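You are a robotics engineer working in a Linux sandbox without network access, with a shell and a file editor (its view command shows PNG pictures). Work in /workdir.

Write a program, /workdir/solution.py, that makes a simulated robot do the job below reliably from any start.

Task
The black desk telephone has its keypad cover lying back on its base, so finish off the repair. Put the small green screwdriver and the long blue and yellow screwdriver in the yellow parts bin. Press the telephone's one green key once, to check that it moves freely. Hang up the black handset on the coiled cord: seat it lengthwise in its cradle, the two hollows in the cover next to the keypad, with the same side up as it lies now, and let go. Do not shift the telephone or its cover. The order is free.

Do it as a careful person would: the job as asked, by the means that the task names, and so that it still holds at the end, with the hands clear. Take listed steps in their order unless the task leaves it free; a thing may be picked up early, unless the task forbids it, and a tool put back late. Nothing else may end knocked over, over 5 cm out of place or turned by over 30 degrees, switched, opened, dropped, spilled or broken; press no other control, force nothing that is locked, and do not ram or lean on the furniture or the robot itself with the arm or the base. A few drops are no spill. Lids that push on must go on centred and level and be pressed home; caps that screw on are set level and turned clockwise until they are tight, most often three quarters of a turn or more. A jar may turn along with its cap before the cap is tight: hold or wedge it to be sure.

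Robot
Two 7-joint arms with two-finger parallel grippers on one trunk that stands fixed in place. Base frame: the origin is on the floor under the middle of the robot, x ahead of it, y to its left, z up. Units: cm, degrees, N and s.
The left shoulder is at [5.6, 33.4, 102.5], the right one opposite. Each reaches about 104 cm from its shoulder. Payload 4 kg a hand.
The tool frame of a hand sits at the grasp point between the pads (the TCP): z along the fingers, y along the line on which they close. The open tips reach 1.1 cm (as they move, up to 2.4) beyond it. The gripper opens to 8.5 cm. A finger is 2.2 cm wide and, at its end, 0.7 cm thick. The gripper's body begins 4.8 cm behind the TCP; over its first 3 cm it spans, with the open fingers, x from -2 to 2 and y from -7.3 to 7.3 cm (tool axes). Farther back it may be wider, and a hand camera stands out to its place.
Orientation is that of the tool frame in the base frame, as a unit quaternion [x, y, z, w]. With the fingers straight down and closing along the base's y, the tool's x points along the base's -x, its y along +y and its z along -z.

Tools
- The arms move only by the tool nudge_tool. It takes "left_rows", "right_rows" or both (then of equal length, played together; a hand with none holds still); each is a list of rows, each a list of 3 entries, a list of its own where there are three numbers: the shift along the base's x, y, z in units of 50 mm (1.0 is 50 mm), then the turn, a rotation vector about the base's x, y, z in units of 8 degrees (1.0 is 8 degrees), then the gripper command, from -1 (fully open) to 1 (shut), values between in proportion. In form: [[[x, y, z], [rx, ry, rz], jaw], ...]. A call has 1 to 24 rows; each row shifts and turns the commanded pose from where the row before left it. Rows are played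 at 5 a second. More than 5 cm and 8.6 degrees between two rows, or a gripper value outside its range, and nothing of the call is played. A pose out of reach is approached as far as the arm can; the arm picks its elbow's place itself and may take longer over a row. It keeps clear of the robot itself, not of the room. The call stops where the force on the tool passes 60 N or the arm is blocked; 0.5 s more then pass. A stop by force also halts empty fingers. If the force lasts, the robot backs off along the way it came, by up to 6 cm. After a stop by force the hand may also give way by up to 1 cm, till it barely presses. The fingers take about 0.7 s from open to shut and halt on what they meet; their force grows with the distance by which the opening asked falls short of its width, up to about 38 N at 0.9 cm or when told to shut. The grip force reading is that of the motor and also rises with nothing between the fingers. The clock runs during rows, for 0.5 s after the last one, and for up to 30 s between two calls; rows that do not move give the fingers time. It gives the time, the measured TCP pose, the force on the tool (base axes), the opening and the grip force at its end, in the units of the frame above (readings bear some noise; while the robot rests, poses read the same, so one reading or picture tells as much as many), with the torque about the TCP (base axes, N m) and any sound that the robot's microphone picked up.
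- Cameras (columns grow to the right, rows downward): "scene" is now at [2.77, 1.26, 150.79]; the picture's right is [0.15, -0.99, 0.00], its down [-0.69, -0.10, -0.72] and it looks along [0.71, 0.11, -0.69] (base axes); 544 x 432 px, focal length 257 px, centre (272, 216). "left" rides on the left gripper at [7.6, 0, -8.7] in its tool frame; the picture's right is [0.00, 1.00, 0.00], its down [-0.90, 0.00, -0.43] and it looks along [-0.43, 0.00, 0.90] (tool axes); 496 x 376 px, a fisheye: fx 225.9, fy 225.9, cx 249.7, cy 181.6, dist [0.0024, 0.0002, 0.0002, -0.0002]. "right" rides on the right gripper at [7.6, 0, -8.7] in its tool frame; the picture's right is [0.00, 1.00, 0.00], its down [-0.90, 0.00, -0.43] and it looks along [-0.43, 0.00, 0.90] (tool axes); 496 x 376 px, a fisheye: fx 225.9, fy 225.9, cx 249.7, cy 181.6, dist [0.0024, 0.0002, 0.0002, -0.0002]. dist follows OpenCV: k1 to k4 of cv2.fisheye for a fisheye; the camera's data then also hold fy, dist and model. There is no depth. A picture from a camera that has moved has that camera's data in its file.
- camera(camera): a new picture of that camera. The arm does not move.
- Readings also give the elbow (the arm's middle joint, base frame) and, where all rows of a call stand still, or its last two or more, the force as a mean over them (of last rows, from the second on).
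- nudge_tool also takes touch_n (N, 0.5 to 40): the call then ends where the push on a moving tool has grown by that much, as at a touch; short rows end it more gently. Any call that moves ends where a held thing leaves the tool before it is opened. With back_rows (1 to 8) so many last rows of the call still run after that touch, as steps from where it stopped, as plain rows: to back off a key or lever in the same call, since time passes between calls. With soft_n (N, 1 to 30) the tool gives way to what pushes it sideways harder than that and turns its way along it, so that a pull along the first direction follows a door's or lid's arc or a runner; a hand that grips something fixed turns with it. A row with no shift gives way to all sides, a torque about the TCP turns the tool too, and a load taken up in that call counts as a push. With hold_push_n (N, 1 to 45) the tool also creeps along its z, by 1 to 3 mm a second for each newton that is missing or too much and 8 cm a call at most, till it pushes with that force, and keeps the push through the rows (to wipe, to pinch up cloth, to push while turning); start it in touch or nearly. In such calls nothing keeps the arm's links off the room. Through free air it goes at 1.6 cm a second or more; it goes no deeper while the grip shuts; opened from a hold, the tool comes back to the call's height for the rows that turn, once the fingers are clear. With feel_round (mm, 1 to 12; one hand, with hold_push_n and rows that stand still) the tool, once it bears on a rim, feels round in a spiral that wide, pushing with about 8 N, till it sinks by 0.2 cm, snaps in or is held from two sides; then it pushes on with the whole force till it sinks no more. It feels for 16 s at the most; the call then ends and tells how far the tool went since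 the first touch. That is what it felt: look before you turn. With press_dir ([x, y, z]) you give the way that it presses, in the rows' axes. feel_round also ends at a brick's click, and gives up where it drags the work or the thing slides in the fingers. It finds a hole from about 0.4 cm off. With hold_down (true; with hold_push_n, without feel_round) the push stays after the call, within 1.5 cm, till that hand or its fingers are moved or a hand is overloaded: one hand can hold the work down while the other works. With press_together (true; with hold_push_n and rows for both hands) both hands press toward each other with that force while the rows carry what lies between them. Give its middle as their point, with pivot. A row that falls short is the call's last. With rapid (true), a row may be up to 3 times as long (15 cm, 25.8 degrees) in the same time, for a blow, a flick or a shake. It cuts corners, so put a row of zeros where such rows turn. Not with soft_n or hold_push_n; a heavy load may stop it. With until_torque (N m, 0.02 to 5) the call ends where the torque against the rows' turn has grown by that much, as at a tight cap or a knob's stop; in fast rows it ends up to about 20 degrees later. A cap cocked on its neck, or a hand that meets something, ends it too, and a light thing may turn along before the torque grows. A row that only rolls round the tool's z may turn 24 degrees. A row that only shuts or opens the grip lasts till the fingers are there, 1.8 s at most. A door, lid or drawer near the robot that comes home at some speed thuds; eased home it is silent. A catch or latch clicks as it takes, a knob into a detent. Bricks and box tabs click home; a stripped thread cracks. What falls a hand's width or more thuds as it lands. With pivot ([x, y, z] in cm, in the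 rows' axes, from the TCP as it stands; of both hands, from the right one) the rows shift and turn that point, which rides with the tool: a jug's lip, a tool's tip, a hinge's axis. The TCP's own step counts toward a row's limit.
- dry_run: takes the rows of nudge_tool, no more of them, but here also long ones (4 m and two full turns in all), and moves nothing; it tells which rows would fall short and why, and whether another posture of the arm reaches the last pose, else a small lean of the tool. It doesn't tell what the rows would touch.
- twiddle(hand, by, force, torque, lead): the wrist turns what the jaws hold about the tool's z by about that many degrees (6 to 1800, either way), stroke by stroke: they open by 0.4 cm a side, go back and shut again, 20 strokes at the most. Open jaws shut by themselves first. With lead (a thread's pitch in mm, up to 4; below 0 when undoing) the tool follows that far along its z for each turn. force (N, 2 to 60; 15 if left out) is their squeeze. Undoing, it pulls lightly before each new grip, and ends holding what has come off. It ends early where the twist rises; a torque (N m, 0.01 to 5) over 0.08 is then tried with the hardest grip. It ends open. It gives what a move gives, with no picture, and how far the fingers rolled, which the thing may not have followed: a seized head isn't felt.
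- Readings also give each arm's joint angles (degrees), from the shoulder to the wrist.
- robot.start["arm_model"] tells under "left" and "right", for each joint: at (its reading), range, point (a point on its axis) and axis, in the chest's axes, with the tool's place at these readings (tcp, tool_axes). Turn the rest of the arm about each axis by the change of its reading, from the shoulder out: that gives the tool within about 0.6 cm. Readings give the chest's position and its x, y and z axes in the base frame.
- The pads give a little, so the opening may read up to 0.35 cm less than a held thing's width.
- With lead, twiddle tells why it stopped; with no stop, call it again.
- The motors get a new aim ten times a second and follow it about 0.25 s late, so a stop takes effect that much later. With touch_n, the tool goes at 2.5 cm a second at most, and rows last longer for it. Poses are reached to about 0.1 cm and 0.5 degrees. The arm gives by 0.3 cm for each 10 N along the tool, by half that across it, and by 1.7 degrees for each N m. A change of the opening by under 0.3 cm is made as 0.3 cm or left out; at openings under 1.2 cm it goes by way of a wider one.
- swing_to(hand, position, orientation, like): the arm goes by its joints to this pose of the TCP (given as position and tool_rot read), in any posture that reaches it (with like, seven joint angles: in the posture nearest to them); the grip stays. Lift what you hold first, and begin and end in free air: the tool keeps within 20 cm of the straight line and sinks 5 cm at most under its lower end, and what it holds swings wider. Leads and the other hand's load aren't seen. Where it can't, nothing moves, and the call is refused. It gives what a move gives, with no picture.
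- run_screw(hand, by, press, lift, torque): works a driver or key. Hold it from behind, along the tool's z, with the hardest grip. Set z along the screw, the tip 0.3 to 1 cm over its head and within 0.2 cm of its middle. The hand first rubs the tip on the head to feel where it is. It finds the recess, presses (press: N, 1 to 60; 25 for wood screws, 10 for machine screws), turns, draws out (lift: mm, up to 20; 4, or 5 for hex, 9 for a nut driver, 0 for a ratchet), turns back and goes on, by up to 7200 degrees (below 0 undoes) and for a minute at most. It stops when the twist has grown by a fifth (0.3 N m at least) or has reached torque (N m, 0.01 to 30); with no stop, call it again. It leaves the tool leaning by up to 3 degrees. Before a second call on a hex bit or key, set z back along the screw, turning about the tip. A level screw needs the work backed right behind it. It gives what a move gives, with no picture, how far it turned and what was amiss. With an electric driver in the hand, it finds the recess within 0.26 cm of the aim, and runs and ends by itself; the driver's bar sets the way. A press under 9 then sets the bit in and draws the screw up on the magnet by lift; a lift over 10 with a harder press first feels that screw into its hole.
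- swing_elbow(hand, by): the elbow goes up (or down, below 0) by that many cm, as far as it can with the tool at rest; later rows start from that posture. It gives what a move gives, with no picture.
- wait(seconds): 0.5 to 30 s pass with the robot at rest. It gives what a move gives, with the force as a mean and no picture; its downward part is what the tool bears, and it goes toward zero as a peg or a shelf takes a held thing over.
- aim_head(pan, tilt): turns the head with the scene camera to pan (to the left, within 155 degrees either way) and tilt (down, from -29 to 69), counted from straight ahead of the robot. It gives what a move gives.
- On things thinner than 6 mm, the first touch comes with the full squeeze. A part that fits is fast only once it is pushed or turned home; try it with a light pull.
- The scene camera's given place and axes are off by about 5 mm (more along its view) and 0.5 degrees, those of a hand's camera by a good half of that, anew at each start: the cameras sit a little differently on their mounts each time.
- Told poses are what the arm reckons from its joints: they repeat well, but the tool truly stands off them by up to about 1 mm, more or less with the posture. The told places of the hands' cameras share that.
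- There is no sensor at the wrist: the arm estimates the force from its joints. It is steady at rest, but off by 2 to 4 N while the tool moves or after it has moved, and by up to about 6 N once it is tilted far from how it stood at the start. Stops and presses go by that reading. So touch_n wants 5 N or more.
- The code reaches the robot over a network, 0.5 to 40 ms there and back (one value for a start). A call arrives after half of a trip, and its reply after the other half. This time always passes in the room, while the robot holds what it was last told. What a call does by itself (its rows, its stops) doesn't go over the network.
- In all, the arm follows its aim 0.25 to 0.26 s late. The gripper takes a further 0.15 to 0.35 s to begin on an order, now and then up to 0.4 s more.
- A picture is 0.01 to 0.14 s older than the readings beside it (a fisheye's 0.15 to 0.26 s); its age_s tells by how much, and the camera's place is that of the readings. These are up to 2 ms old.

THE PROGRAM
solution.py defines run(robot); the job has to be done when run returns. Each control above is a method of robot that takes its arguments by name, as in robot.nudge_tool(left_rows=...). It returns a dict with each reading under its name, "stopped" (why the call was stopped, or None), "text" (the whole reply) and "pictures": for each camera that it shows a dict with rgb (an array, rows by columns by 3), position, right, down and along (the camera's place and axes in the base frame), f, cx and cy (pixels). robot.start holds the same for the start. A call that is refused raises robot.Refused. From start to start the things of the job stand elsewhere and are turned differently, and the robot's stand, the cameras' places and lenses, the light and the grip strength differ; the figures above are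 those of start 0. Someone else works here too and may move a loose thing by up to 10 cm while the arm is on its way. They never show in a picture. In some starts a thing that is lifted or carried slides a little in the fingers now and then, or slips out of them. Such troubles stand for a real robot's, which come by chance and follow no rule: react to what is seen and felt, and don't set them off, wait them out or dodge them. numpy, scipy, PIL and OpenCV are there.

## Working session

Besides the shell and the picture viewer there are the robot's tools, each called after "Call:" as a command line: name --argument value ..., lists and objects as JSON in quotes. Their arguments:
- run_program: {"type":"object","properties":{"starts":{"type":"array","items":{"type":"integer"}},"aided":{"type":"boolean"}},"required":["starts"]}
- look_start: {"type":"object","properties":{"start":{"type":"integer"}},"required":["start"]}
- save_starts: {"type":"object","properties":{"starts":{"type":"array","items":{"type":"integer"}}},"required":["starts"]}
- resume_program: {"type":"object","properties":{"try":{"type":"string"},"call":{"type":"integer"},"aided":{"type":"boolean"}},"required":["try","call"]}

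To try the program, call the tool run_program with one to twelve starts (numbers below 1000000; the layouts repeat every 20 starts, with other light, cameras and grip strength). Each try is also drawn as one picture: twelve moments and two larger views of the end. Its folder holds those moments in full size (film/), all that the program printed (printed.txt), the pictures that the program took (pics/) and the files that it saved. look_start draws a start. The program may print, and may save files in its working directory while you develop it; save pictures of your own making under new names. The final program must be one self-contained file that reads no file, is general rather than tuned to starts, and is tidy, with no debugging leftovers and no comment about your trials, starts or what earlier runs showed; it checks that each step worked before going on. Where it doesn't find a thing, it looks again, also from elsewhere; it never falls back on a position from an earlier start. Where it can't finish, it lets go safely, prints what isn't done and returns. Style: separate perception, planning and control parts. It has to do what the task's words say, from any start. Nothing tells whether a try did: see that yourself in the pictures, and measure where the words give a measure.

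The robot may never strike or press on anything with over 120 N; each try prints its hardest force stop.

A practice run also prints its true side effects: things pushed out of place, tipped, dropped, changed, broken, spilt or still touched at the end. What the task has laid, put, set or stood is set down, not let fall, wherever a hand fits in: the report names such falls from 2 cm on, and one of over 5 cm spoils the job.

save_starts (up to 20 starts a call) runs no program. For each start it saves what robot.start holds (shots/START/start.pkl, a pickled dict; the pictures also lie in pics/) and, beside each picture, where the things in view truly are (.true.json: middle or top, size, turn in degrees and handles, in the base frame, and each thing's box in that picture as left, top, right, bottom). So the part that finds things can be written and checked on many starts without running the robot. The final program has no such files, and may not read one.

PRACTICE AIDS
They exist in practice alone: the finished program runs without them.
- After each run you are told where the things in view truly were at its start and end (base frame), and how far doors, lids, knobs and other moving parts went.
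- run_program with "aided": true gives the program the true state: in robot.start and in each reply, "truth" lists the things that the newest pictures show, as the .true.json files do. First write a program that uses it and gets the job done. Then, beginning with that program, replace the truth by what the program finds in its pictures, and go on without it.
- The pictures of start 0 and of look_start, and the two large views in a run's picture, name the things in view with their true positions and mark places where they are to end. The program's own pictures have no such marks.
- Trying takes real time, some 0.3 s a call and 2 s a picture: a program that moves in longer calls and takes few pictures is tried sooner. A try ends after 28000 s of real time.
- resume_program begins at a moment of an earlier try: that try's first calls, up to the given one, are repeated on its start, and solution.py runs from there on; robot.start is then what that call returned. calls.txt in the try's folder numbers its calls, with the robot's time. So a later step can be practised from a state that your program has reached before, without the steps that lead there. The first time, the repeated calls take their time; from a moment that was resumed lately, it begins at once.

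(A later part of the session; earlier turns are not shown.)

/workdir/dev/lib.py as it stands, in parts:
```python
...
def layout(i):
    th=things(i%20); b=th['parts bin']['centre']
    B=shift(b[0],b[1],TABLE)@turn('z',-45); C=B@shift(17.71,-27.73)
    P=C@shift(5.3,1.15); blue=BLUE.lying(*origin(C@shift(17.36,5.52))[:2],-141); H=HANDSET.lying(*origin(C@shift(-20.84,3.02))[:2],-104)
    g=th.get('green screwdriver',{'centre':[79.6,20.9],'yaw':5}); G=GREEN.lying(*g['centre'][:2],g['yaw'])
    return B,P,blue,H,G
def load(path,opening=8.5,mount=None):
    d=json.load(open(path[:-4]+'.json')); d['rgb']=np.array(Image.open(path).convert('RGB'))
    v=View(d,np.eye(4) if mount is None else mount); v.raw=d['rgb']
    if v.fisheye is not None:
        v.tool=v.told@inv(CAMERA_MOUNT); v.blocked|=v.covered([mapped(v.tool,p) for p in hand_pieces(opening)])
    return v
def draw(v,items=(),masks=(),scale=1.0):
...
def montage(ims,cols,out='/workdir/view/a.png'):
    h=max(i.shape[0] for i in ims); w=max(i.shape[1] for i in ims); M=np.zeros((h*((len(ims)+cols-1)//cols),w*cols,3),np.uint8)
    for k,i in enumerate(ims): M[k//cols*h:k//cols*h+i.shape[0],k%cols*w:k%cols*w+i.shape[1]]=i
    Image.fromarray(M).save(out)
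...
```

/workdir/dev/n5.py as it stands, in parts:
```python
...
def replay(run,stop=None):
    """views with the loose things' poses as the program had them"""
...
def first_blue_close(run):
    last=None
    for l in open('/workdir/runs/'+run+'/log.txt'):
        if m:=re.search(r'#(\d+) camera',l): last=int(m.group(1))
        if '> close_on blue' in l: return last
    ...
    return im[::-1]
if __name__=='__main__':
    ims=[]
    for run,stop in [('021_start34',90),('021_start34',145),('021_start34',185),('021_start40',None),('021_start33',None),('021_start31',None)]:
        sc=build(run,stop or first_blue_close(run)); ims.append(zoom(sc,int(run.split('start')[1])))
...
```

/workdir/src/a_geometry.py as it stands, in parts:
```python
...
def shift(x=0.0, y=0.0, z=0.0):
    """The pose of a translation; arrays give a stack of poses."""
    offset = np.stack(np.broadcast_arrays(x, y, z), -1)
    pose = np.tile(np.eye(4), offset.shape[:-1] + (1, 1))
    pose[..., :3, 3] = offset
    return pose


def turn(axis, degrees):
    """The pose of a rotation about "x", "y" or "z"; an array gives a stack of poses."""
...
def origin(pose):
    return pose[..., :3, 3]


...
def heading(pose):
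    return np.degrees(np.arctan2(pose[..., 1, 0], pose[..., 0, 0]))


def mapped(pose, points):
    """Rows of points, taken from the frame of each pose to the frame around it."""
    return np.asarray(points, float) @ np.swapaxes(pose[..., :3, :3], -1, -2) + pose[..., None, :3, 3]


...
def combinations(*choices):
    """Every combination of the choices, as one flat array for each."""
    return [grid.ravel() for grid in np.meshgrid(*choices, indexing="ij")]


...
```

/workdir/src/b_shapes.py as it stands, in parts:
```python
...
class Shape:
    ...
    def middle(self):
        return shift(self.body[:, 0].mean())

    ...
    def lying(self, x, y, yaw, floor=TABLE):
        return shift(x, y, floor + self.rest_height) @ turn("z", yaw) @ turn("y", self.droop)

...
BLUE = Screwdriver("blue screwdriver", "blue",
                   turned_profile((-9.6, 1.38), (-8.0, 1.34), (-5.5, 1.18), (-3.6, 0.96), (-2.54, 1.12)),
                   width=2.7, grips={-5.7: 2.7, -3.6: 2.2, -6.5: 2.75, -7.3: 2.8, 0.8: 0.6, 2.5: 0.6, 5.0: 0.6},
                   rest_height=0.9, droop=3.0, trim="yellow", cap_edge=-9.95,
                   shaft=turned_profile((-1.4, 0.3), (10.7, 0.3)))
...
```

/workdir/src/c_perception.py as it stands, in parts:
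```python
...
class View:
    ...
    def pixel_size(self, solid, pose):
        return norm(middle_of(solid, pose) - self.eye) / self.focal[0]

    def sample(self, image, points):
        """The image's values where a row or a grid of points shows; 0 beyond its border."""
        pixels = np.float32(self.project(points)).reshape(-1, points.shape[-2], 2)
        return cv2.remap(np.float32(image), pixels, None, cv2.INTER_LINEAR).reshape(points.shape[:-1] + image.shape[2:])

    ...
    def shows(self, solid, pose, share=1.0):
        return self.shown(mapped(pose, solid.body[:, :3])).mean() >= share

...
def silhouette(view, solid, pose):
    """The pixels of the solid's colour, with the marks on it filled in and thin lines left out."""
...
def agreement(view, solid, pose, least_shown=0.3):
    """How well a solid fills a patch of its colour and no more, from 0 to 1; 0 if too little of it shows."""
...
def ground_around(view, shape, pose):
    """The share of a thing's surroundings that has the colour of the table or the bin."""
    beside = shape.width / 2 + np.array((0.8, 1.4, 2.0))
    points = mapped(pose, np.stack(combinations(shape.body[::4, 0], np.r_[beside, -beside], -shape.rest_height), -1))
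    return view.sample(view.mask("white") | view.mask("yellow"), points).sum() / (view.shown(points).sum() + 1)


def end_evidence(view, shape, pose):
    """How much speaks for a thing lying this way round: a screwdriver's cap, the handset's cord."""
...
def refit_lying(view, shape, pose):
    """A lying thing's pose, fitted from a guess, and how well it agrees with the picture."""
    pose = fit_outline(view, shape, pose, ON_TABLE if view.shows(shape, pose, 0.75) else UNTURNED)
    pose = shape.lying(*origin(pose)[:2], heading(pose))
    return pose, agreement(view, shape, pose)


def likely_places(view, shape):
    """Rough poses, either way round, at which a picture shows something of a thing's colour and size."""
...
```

View /workdir/view/a.png

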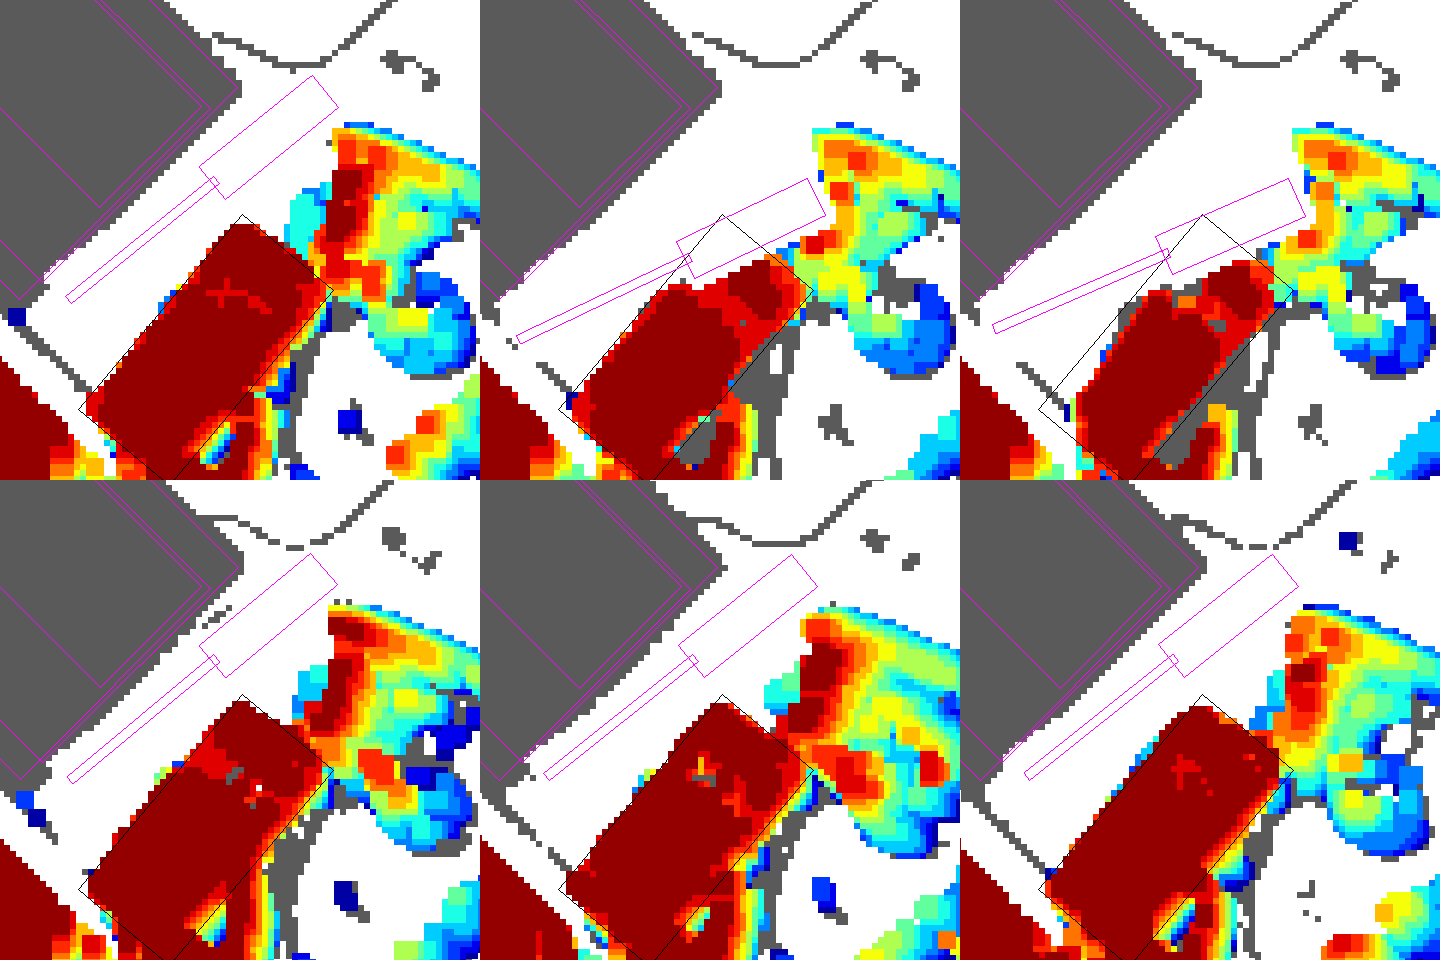

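```bash
cd /workdir/dev; grep -h "hover_over Grasp" ../runs/0*/log.txt | sed "s/.*Grasp('[a-z]*', //; s/,.*//" | sort | uniq -c; cat > n6.py <<'EOF'
from n5 import *
def shaft_scores(view,shape,pose,turns):
    level=np.uint8(np.clip(view.rgb.mean(-1),0,1.25)*200)
    k=2*int(0.9/view.pixel_size(shape,pose))+1
    lines=cv2.absdiff(level,cv2.medianBlur(level,k))*~view.blocked
    poses=pose@shape.middle@turn('z',turns)@inv(shape.middle)
    pts=np.stack(combinations(shape.shaft[:,0],np.linspace(-1,1,5)*shape.shaft[0,3],0.0),-1)
    s=view.sample(lines,mapped(poses,pts)).reshape(len(turns),-1,5).mean(-1)
    return np.sqrt(s).mean(1)**2, np.median(s,1)
if __name__=='__main__':
  turns=np.arange(-12,12.1,0.5)
  for run,stop,first in [('021_start34',190,128),('021_start40',None,0),('021_start33',None,0),('021_start31',None,0),('021_start29',None,0)]:
    for c,v,p in replay(run,stop or first_blue_close(run)):
        if c<first: continue
        truth=BLUE.lying(68.8,-22.5,-155) if first else layout(int(run.split('start')[1]))[2]
        if not v.shows(BLUE,truth,0.75): continue
        pose,fit=refit_lying(v,BLUE,truth)
        a,b=shaft_scores(v,BLUE,pose,turns); t=turns[a.argmax()]
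        new=pose@BLUE.middle@turn('z',t)@inv(BLUE.middle)
        print(run,c,'fit %.2f ground %.2f'%(fit,ground_around(v,BLUE,pose)),'lik',[round(l,2) for q,l in likely_places(v,BLUE)][:1],'yaw %.1f -> %.1f (%.1f) score %.1f/%.1f'%(heading(pose),heading(new),heading(pose)+turns[b.argmax()],a.max(),np.median(a)),'x=7:',origin(pose@shift(7))[:2],origin(new@shift(7))[:2])
EOF
time python n6.py
```

```text
      3 -1.2
     16 -2.2
     18 -3.6
      5 -4.2
     21 -5.7
      8 -6.5
      5 -7.3
     23 0.0
      1 0.8
021_start34 130 fit 0.72 ground 0.49 lik [0.68] yaw -157.2 -> -156.7 (-156.7) score 31.7/5.4 x=7: [ 62.37 -25.54] [ 62.42 -25.64]
021_start34 133 fit 0.76 ground 0.49 lik [0.63] yaw -157.9 -> -156.9 (-155.9) score 32.3/6.0 x=7: [ 62.3  -25.41] [ 62.39 -25.62]
021_start34 136 fit 0.98 ground 0.54 lik [0.75] yaw -156.3 -> -155.8 (-156.3) score 30.2/6.9 x=7: [ 62.41 -25.66] [ 62.46 -25.76]
021_start34 139 fit 0.62 ground 0.49 lik [0.62] yaw -156.6 -> -156.6 (-156.6) score 31.5/5.9 x=7: [ 62.37 -25.64] [ 62.37 -25.64]
021_start34 142 fit 0.60 ground 0.46 lik [0.61] yaw -151.3 -> -157.3 (-157.3) score 27.1/10.4 x=7: [ 63.15 -26.9 ] [ 62.56 -25.68]
021_start34 145 fit 0.67 ground 0.49 lik [0.62] yaw -154.8 -> -157.3 (-157.3) score 14.6/5.3 x=7: [ 62.61 -26.08] [ 62.38 -25.56]
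021_start34 151 fit 0.62 ground 0.49 lik [0.62] yaw -157.3 -> -156.8 (-156.3) score 34.0/6.2 x=7: [ 62.34 -25.49] [ 62.38 -25.59]
021_start34 154 fit 0.67 ground 0.46 lik [0.62] yaw -151.6 -> -158.1 (-158.1) score 20.5/9.8 x=7: [ 63.07 -26.87] [ 62.45 -25.54]
021_start34 157 fit 0.72 ground 0.53 lik [0.62] yaw -155.8 -> -157.3 (-155.3) score 16.4/9.4 x=7: [ 62.6  -25.77] [ 62.46 -25.46]
021_start34 164 fit 0.63 ground 0.49 lik [0.61] yaw -157.1 -> -156.6 (-156.6) score 33.6/6.0 x=7: [ 62.36 -25.52] [ 62.4  -25.62]
021_start34 167 fit 0.60 ground 0.49 lik [0.62] yaw -157.1 -> -156.6 (-156.6) score 27.8/7.1 x=7: [ 62.42 -25.51] [ 62.46 -25.61]
021_start34 171 fit 0.57 ground 0.46 lik [0.6] yaw -154.9 -> -157.4 (-160.9) score 8.0/2.9 x=7: [ 62.57 -26.09] [ 62.34 -25.57]
021_start34 178 fit 0.65 ground 0.49 lik [0.64] yaw -156.5 -> -157.0 (-157.0) score 34.8/6.9 x=7: [ 62.4  -25.66] [ 62.36 -25.56]
021_start34 181 fit 0.70 ground 0.49 lik [0.64] yaw -153.8 -> -156.8 (-156.3) score 21.7/7.5 x=7: [ 62.85 -26.28] [ 62.57 -25.66]
021_start34 185 fit 0.80 ground 0.54 lik [0.66] yaw -156.5 -> -157.0 (-157.0) score 17.4/9.0 x=7: [ 62.4  -25.61] [ 62.36 -25.5 ]
021_start40 8 fit 0.95 ground 0.80 lik [0.83] yaw -144.1 -> -142.1 (-142.1) score 37.1/7.2 x=7: [ 74.51 -11.46] [ 74.78 -11.82]
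021_start40 11 fit 0.98 ground 0.84 lik [0.82] yaw -143.2 -> -142.2 (-142.2) score 41.0/6.1 x=7: [ 74.73 -11.64] [ 74.87 -11.82]
021_start40 14 fit 0.99 ground 0.83 lik [0.82] yaw -143.1 -> -142.1 (-142.1) score 32.9/4.8 x=7: [ 74.48 -11.76] [ 74.62 -11.94]
021_start40 18 fit 0.98 ground 0.83 lik [0.82] yaw -143.5 -> -142.5 (-142.5) score 53.2/6.8 x=7: [ 74.6  -11.66] [ 74.73 -11.84]
021_start40 21 fit 0.98 ground 0.81 lik [0.82] yaw -143.4 -> -142.4 (-141.9) score 36.1/5.4 x=7: [ 74.57 -11.68] [ 74.71 -11.86]
021_start40 24 fit 0.99 ground 0.85 lik [0.81] yaw -142.6 -> -142.1 (-142.1) score 52.9/5.5 x=7: [ 74.66 -11.75] [ 74.73 -11.84]
021_start40 40 fit 0.98 ground 0.73 lik [] yaw -137.5 -> -125.5 (-149.5) score 0.0/0.0 x=7: [ 75.47 -12.58] [ 77.5  -14.38]
021_start40 43 fit 0.91 ground 0.64 lik [0.71] yaw -139.4 -> -140.9 (-139.9) score 17.7/4.0 x=7: [ 74.94 -12.22] [ 74.73 -11.96]
021_start40 47 fit 0.93 ground 0.70 lik [0.84] yaw -142.6 -> -141.1 (-141.1) score 14.3/2.8 x=7: [ 74.55 -11.78] [ 74.76 -12.05]
021_start40 51 fit 0.96 ground 0.76 lik [0.73] yaw -141.0 -> -143.5 (-146.5) score 23.1/7.3 x=7: [ 74.78 -12.29] [ 74.43 -11.84]
021_start40 73 fit 0.54 ground 0.53 lik [] yaw -154.6 -> -145.1 (-145.1) score 14.1/9.7 x=7: [ 73.1  -10.55] [ 74.18 -12.41]
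021_start40 75 fit 0.62 ground 0.55 lik [] yaw -144.8 -> -143.3 (-142.8) score 13.4/10.1 x=7: [ 74.18 -11.95] [ 74.38 -12.23]
021_start40 78 fit 0.90 ground 0.68 lik [0.74] yaw -139.2 -> -140.2 (-140.2) score 26.4/13.5 x=7: [ 74.96 -12.31] [ 74.81 -12.14]
021_start40 81 fit 1.00 ground 0.86 lik [0.83] yaw -142.0 -> -141.5 (-142.5) score 12.1/3.1 x=7: [ 74.61 -11.83] [ 74.68 -11.92]
021_start40 85 fit 1.00 ground 0.86 lik [0.83] yaw -141.4 -> -141.9 (-141.9) score 20.7/3.8 x=7: [ 74.63 -11.89] [ 74.56 -11.8 ]
021_start40 89 fit 1.00 ground 0.73 lik [0.82] yaw -140.2 -> -142.2 (-152.2) score 7.8/3.0 x=7: [ 74.87 -12.13] [ 74.59 -11.77]
021_start33 8 fit 0.97 ground 0.82 lik [0.77] yaw -142.8 -> -142.3 (-142.8) score 35.8/4.7 x=7: [ 67.71 -18.87] [ 67.77 -18.96]
021_start33 11 fit 0.98 ground 0.72 lik [0.82] yaw -143.3 -> -142.3 (-142.3) score 53.2/5.9 x=7: [ 67.61 -18.83] [ 67.75 -19.01]
021_start33 14 fit 0.99 ground 0.70 lik [0.83] yaw -142.8 -> -141.8 (-141.8) score 28.1/3.2 x=7: [ 67.48 -18.94] [ 67.62 -19.12]
021_start33 18 fit 0.97 ground 0.69 lik [0.81] yaw -143.7 -> -142.2 (-142.7) score 41.6/5.3 x=7: [ 67.41 -18.87] [ 67.62 -19.14]
021_start33 21 fit 0.97 ground 0.76 lik [0.83] yaw -143.9 -> -142.4 (-142.4) score 30.4/4.5 x=7: [ 67.43 -18.78] [ 67.64 -19.05]
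021_start33 24 fit 0.97 ground 0.72 lik [0.81] yaw -143.5 -> -142.0 (-142.0) score 27.7/3.8 x=7: [ 67.5 -18.8] [ 67.71 -19.07]
021_start33 43 fit 0.91 ground 0.68 lik [0.7] yaw -140.0 -> -141.5 (-141.0) score 11.0/4.5 x=7: [ 67.81 -19.36] [ 67.6  -19.09]
021_start33 47 fit 0.97 ground 0.62 lik [0.79] yaw -141.3 -> -141.8 (-141.8) score 27.4/11.1 x=7: [ 67.72 -19.13] [ 67.65 -19.04]
021_start33 51 fit 0.99 ground 0.73 lik [0.75] yaw -141.0 -> -141.5 (-141.0) score 18.5/11.8 x=7: [ 67.79 -19.16] [ 67.72 -19.07]
021_start33 73 fit 0.76 ground 0.74 lik [] yaw -138.9 -> -141.9 (-141.4) score 13.9/7.5 x=7: [ 67.98 -19.41] [ 67.55 -18.89]
021_start33 75 fit 0.77 ground 0.62 lik [] yaw -131.8 -> -140.3 (-139.8) score 15.0/2.3 x=7: [ 68.9  -20.33] [ 67.57 -18.95]
021_start33 78 fit 0.93 ground 0.62 lik [0.7] yaw -139.7 -> -151.2 (-140.2) score 15.1/10.4 x=7: [ 67.88 -19.26] [ 66.41 -17.11]
021_start33 81 fit 0.76 ground 0.69 lik [] yaw -135.7 -> -140.2 (-139.2) score 21.4/3.7 x=7: [ 68.45 -19.97] [ 67.76 -19.22]
021_start33 84 fit 1.00 ground 0.68 lik [0.82] yaw -143.3 -> -142.3 (-142.3) score 39.9/5.4 x=7: [ 67.52 -18.84] [ 67.65 -19.02]
021_start33 87 fit 1.00 ground 0.81 lik [0.84] yaw -142.3 -> -141.3 (-140.8) score 12.7/2.8 x=7: [ 67.53 -18.93] [ 67.67 -19.11]
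021_start33 91 fit 1.00 ground 0.90 lik [0.84] yaw -141.5 -> -141.5 (-142.5) score 21.8/3.1 x=7: [ 67.55 -19.01] [ 67.55 -19.01]
021_start33 95 fit 1.00 ground 0.87 lik [0.78] yaw -141.3 -> -141.8 (-143.3) score 23.6/3.6 x=7: [ 67.64 -19.04] [ 67.57 -18.95]
021_start31 11 fit 1.00 ground 0.84 lik [0.82] yaw -143.6 -> -142.6 (-142.6) score 40.3/10.2 x=7: [ 60.31 -25.99] [ 60.45 -26.17]
021_start31 14 fit 0.98 ground 0.85 lik [0.8] yaw -142.4 -> -141.9 (-142.4) score 33.7/4.5 x=7: [ 60.53 -26.11] [ 60.6 -26.2]
021_start31 18 fit 0.98 ground 0.84 lik [0.8] yaw -142.7 -> -142.2 (-142.2) score 35.3/6.3 x=7: [ 60.3  -26.03] [ 60.36 -26.12]
021_start31 21 fit 0.98 ground 0.82 lik [0.81] yaw -142.9 -> -142.4 (-142.4) score 33.4/5.6 x=7: [ 60.5  -25.95] [ 60.57 -26.04]
021_start31 24 fit 0.97 ground 0.84 lik [0.81] yaw -143.0 -> -142.0 (-142.0) score 30.0/5.7 x=7: [ 60.36 -25.95] [ 60.49 -26.13]
021_start31 51 fit 0.80 ground 0.73 lik [0.71] yaw -135.6 -> -123.6 (-147.6) score 0.2/0.0 x=7: [ 61.77 -27.54] [ 63.86 -29.27]
021_start31 73 fit 0.55 ground 0.56 lik [] yaw -152.4 -> -146.4 (-146.9) score 16.5/12.7 x=7: [ 59.3 -25. ] [ 59.99 -26.17]
021_start31 75 fit 0.57 ground 0.55 lik [] yaw -152.2 -> -146.7 (-146.2) score 17.3/12.5 x=7: [ 59.35 -25.07] [ 59.98 -26.14]
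021_start31 78 fit 0.95 ground 0.66 lik [0.84] yaw -142.0 -> -140.5 (-140.5) score 26.1/7.2 x=7: [ 60.39 -26.12] [ 60.6  -26.39]
021_start31 81 fit 1.00 ground 0.88 lik [0.83] yaw -141.9 -> -141.9 (-142.4) score 35.2/4.9 x=7: [ 60.45 -26.12] [ 60.45 -26.12]
021_start31 85 fit 1.00 ground 0.91 lik [0.84] yaw -141.7 -> -141.7 (-141.7) score 43.2/5.9 x=7: [ 60.45 -25.98] [ 60.45 -25.98]
021_start31 89 fit 1.00 ground 0.99 lik [0.85] yaw -141.4 -> -141.9 (-142.4) score 63.1/8.7 x=7: [ 60.54 -26.01] [ 60.47 -25.92]
021_start29 11 fit 0.99 ground 0.69 lik [0.84] yaw -143.4 -> -141.9 (-141.9) score 51.4/7.6 x=7: [ 67.54 -25.93] [ 67.74 -26.2 ]
021_start29 14 fit 0.98 ground 0.79 lik [0.83] yaw -142.9 -> -141.4 (-141.9) score 47.2/5.4 x=7: [ 67.48 -25.96] [ 67.68 -26.23]
021_start29 18 fit 1.00 ground 0.76 lik [0.83] yaw -143.1 -> -142.1 (-142.1) score 60.5/6.6 x=7: [ 67.4  -26.01] [ 67.54 -26.19]
021_start29 21 fit 1.00 ground 0.75 lik [0.82] yaw -142.6 -> -142.1 (-142.1) score 46.1/6.1 x=7: [ 67.6 -26. ] [ 67.67 -26.09]
021_start29 24 fit 0.99 ground 0.79 lik [0.83] yaw -143.0 -> -142.0 (-142.0) score 46.8/5.1 x=7: [ 67.52 -25.91] [ 67.66 -26.09]
021_start29 43 fit 0.98 ground 0.64 lik [0.74] yaw -142.1 -> -141.1 (-141.1) score 34.2/7.8 x=7: [ 67.48 -26.03] [ 67.62 -26.21]
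021_start29 47 fit 1.00 ground 0.66 lik [0.77] yaw -141.2 -> -141.7 (-141.2) score 38.4/16.6 x=7: [ 67.8  -26.13] [ 67.73 -26.04]
021_start29 73 fit 0.69 ground 0.54 lik [] yaw -148.5 -> -144.0 (-144.0) score 18.4/13.8 x=7: [ 66.98 -25.43] [ 67.55 -26.28]
021_start29 75 fit 0.71 ground 0.52 lik [] yaw -148.7 -> -143.7 (-143.7) score 18.6/14.0 x=7: [ 66.84 -25.39] [ 67.47 -26.33]
021_start29 78 fit 1.00 ground 0.84 lik [0.82] yaw -141.6 -> -141.1 (-142.1) score 22.0/4.5 x=7: [ 67.67 -26.11] [ 67.74 -26.2 ]
021_start29 82 fit 1.00 ground 0.83 lik [0.82] yaw -141.2 -> -141.7 (-141.7) score 22.9/5.3 x=7: [ 67.62 -26.13] [ 67.55 -26.04]
021_start29 86 fit 1.00 ground 0.76 lik [0.82] yaw -141.1 -> -142.1 (-142.1) score 19.9/5.5 x=7: [ 67.63 -26.15] [ 67.49 -25.97]
real	0m36.107s
user	0m35.093s
sys	0m0.702s
```

```bash
cd /workdir/dev; grep -n "locate blue" ../runs/021_start34/log.txt | awk '{print $1,$5,$6,$9}' | tr '\n' ';' | cut -c1-3000; echo; grep -n -B6 -A12 "locate blue screwdriver (7[0-9]\.[0-9]* -[34]" ../runs/021_start34/log.txt | cut -c1-150 | head -50
```

```text
67: None  ;77: None  ;139: None  ;146: None  ;154: (69.24 -17.77 pitch;158: (69.48 -18.31 pitch;165: (69.56 -18.32 pitch;172: (69.58 -18.33 pitch;204: (67.30 -19.54 pitch;211: (67.19 -19.55 pitch;218: (67.21 -19.56 pitch;251: None  ;256: None  ;261: (68.72 -22.58 pitch;266: (68.79 -22.88 pitch;273: (69.27 -23.53 pitch;279: (68.97 -23.16 pitch;294: (68.79 -22.79 pitch;301: (69.23 -23.58 pitch;307: (69.03 -23.04 pitch;323: (68.80 -22.80 pitch;330: (68.86 -22.79 pitch;337: (68.90 -23.12 pitch;353: (68.81 -22.88 pitch;360: (69.13 -23.20 pitch;367: (68.82 -22.82 pitch;391: (69.15 -22.82 pitch;467: (68.76 -22.61 pitch;475: (68.77 -22.82 pitch;482: (68.83 -22.60 pitch;488: None  ;494: (68.82 -22.84 pitch;501: (68.79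 -22.77 pitch;508: (68.79 -22.77 pitch;524: (68.80 -22.73 pitch;531: (68.83 -22.78 pitch;538: (68.84 -22.85 pitch;554: (68.80 -22.77 pitch;561: (68.89 -22.94 pitch;568: (68.83 -22.72 pitch;595: (68.80 -22.69 pitch;602: (69.44 -23.52 pitch;609: (68.87 -22.64 pitch;625: (68.65 -21.98 pitch;632: (68.75 -22.53 pitch;639: (74.15 -32.98 pitch;646: (74.03 -31.67 pitch;652: (74.02 -31.60 pitch;659: (74.18 -31.78 pitch;676: (74.02 -31.65 pitch;682: None  ;698: (74.08 -31.64 pitch;704: (72.54 -42.73 pitch;709: None  ;713: (72.59 -42.66 pitch;718: None  ;722: None  ;728: (68.36 -22.12 pitch;734: (68.71 -22.32 pitch;741: (69.18 -23.13 pitch;748: (68.69 -22.30 pitch;764: (68.91 -22.81 pitch;771: None  ;776: (68.84 -22.53 pitch;783: (68.70 -22.19 pitch;790: (68.73 -22.37 pitch;817: (68.77 -22.38 pitch;824: (68.76 -22.49 pitch;831: (68.77 -22.42 pitch;847: (68.87 -22.44 pitch;854: None  ;859: (68.81 -22.26 pitch;866: None  ;871: (68.85 -22.41 pitch;878: None  ;894: (68.86 -22.41 pitch;901: None  ;906: (68.86 -22.41 pitch;913: None  ;918: (68.86 -22.30 pitch;925: None  ;930: (69.00 -22.62 pitch;937: None  ;953: (68.75 -22.10 pitch;960: (68.79 -22.33 pitch;967: (68.86 -22.32 pitch;983: (68.80 -22.09 pitch;990: None  ;995: (68.81 -22.29 pitch;1002: None  ;1007: (68.83 -22.32 pitch;1014: None  ;

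633-          locate parts bin (60.43 21.96 75.00|yaw -44.5 pitch -0.0)
634-      < refine Grasp('right', -3.6, 180, 24) open 3.6 cost 1.72 tool (71.38 -21.45 77.77|yaw 22.9 pitch -23.9)
635-      #314 nudge_tool R t=734 rows 3 at [71.34, -21.05, 95.8] F [0.2, -0.4, -0.7] w 3.59 j3 -1
636-      #315 nudge_tool R t=736 rows 6 at [71.46, -21.43, 85.83] F [0.1, 1.6, -0.7] w 3.59 j3 -5 | blue  [-6.7, 0.5, 7.9] span 5.2
637-      > refine right blue screwdriver Grasp('right', -3.6, 180, 24) open 3.6 cost 1.72 tool (71.38 -21.45 77.77|yaw 22.9 pitch -23.9)
638-        #317 camera right
639:          locate blue screwdriver (74.15 -32.98 75.90|yaw 78.3 pitch 3.0)
640-    > hover_over blue screwdriver function
641-      > find blue screwdriver
642-        #318 nudge_tool R t=740 rows 9 at [71.38, -21.48, 95.86] F [-1.2, 0.1, -0.5] w 3.59 j3 -4
643-        #319 nudge_tool R t=742 rows 3 at [71.39, -21.51, 95.81] F [-1.2, 0.2, -0.6] w 8.53 j3 -4
644-        #320 swing_to R t=744 at [69.99, -38.61, 95.51] F [-1.0, 0.3, 1.0] w 8.53 j3 0
645-        #322 camera right
646:          locate blue screwdriver (74.03 -31.67 75.90|yaw 78.9 pitch 3.0)
647-          locate parts bin None
648-      > calibrate right
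649-      #323 swing_to R t=754 at [73.47, -35.35, 95.27] F [-1.7, -1.6, -0.6] w 8.53 j3 -2
650-      > refine right blue screwdriver Grasp('right', -3.6, 0, 6) open 3.6 cost 0.70 tool (73.41 -35.38 77.64|yaw 78.4 pitch -6.0)
651-        #325 camera right
652:          locate blue screwdriver (74.02 -31.60 75.90|yaw 78.8 pitch 3.0)
653-          locate parts bin None
654-      < refine Grasp('right', -3.6, 0, 6) open 3.6 cost 0.58 tool (73.30 -35.27 77.49|yaw 78.8 pitch -6.0)
655-      #326 nudge_tool R t=760 rows 3 at [73.37, -35.34, 95.22] F [-0.7, -0.6, 0.3] w 3.59 j3 -2
656-      #327 nudge_tool R t=762 rows 6 at [73.2, -35.32, 85.47] F [-0.5, 0.3, 2.3] w 3.59 j3 -2
657-      > refine right blue screwdriver Grasp('right', -3.6, 0, 6) open 3.6 cost 0.58 tool (73.30 -35.27 77.49|yaw 78.8 pitch -6.0)
658-        #329 camera right
659:          locate blue screwdriver (74.18 -31.78 75.90|yaw 78.5 pitch 3.0)
660-          locate parts bin None
661-      < refine Grasp('right', -3.6, 0, 6) open 3.6 cost 0.72 tool (73.54 -35.48 77.64|yaw 78.1 pitch -6.0)
662-      #330 nudge_tool R t=767 rows 1 at [73.49, -35.53, 85.6] F [-2.3, 1.8, -1.0] w 3.59 j3 -2
663-    < hover_over Grasp('right', -3.6, 0, 6) open 3.6 cost 0.72 tool (73.54 -35.48 77.64|yaw 78.1 pitch -6.0)
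664-    > close_on blue screwdriver Grasp('right', -3.6, 0, 6) open 3.6 cost 0.72 tool (73.54 -35.48 77.64|yaw 78.1 pitch -6.0)
665-      > feel_toward (73.54 -35.48 77.59|yaw 78.1 pitch -6.0)
666-        #331 nudge_tool R t=770 rows 21 at [73.47, -35.57, 82.07] F [-1.5, -0.7, 2.0] w 3.59 j3 -2 STOPPED row 13 (right hand): the force on the t
667-      < feel_toward 4.48
668-    < close_on False
669-    > hover_over blue screwdriver function
670-      > find blue screwdriver
671-        #332 nudge_tool R t=772 rows 10 at [73.49, -35.55, 93.6] F [-0.6, 0.0, 0.0] w 3.59 j3 -2
672-        #333 nudge_tool R t=773 rows 1 at [73.46, -35.56, 95.05] F [1.8, 0.5, 0.7] w 3.59 j3 -2
673-        #334 nudge_tool R t=775 rows 3 at [73.45, -35.57, 95.23] F [0.7, 0.0, 0.2] w 8.53 j3 -2
674-        #335 swing_to R t=780 at [70.05, -37.45, 95.49] F [0.9, -0.5, 0.2] w 8.53 j3 0
675-        #337 camera right
676:          locate blue screwdriver (74.02 -31.65 75.90|yaw 78.9 pitch 3.0)
677-          locate parts bin None
678-      > calibrate right
679-      #338 swing_to R t=792 at [73.51, -34.5, 95.99] F [0.8, 0.6, 0.3] w 8.53 j3 0
680-      > refine right blue screwdriver Grasp('right', -3.6, 180, 24) open 3.6 cost 0.74 tool (73.46 -34.50 77.63|yaw -101.1 pitch -24.0)
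681-        #340 camera right
682-          locate blue screwdriver None
```

```bash
cd /workdir/dev; cat > n7.py <<'EOF'
from n5 import *
ims=[]
for c,w,p in [(317,3.6,(74.15,-32.98,78.3)),(322,8.5,(74.03,-31.67,78.9)),(329,3.6,(74.18,-31.78,78.5))]:
    v=load(pic('021_start34',c),w); pose=BLUE.lying(*p); print(agreement(v,BLUE,pose),ground_around(v,BLUE,pose),end_evidence(v,BLUE,pose),[round(l,2) for q,l in likely_places(v,BLUE)])
    ims.append(draw(v,[(BLUE,pose)],[silhouette(v,BLUE,pose)],1.2))
montage(ims,3)
EOF
python n7.py
```

```text
0.40813750027686113 0.6782997532894737 0.0 [0.68, 0.6, 0.52]
0.5183860903705262 0.3420608108108108 0.0 [0.65, 0.65]
0.3606106951681457 0.11514136904761904 0.0 [0.65]
```

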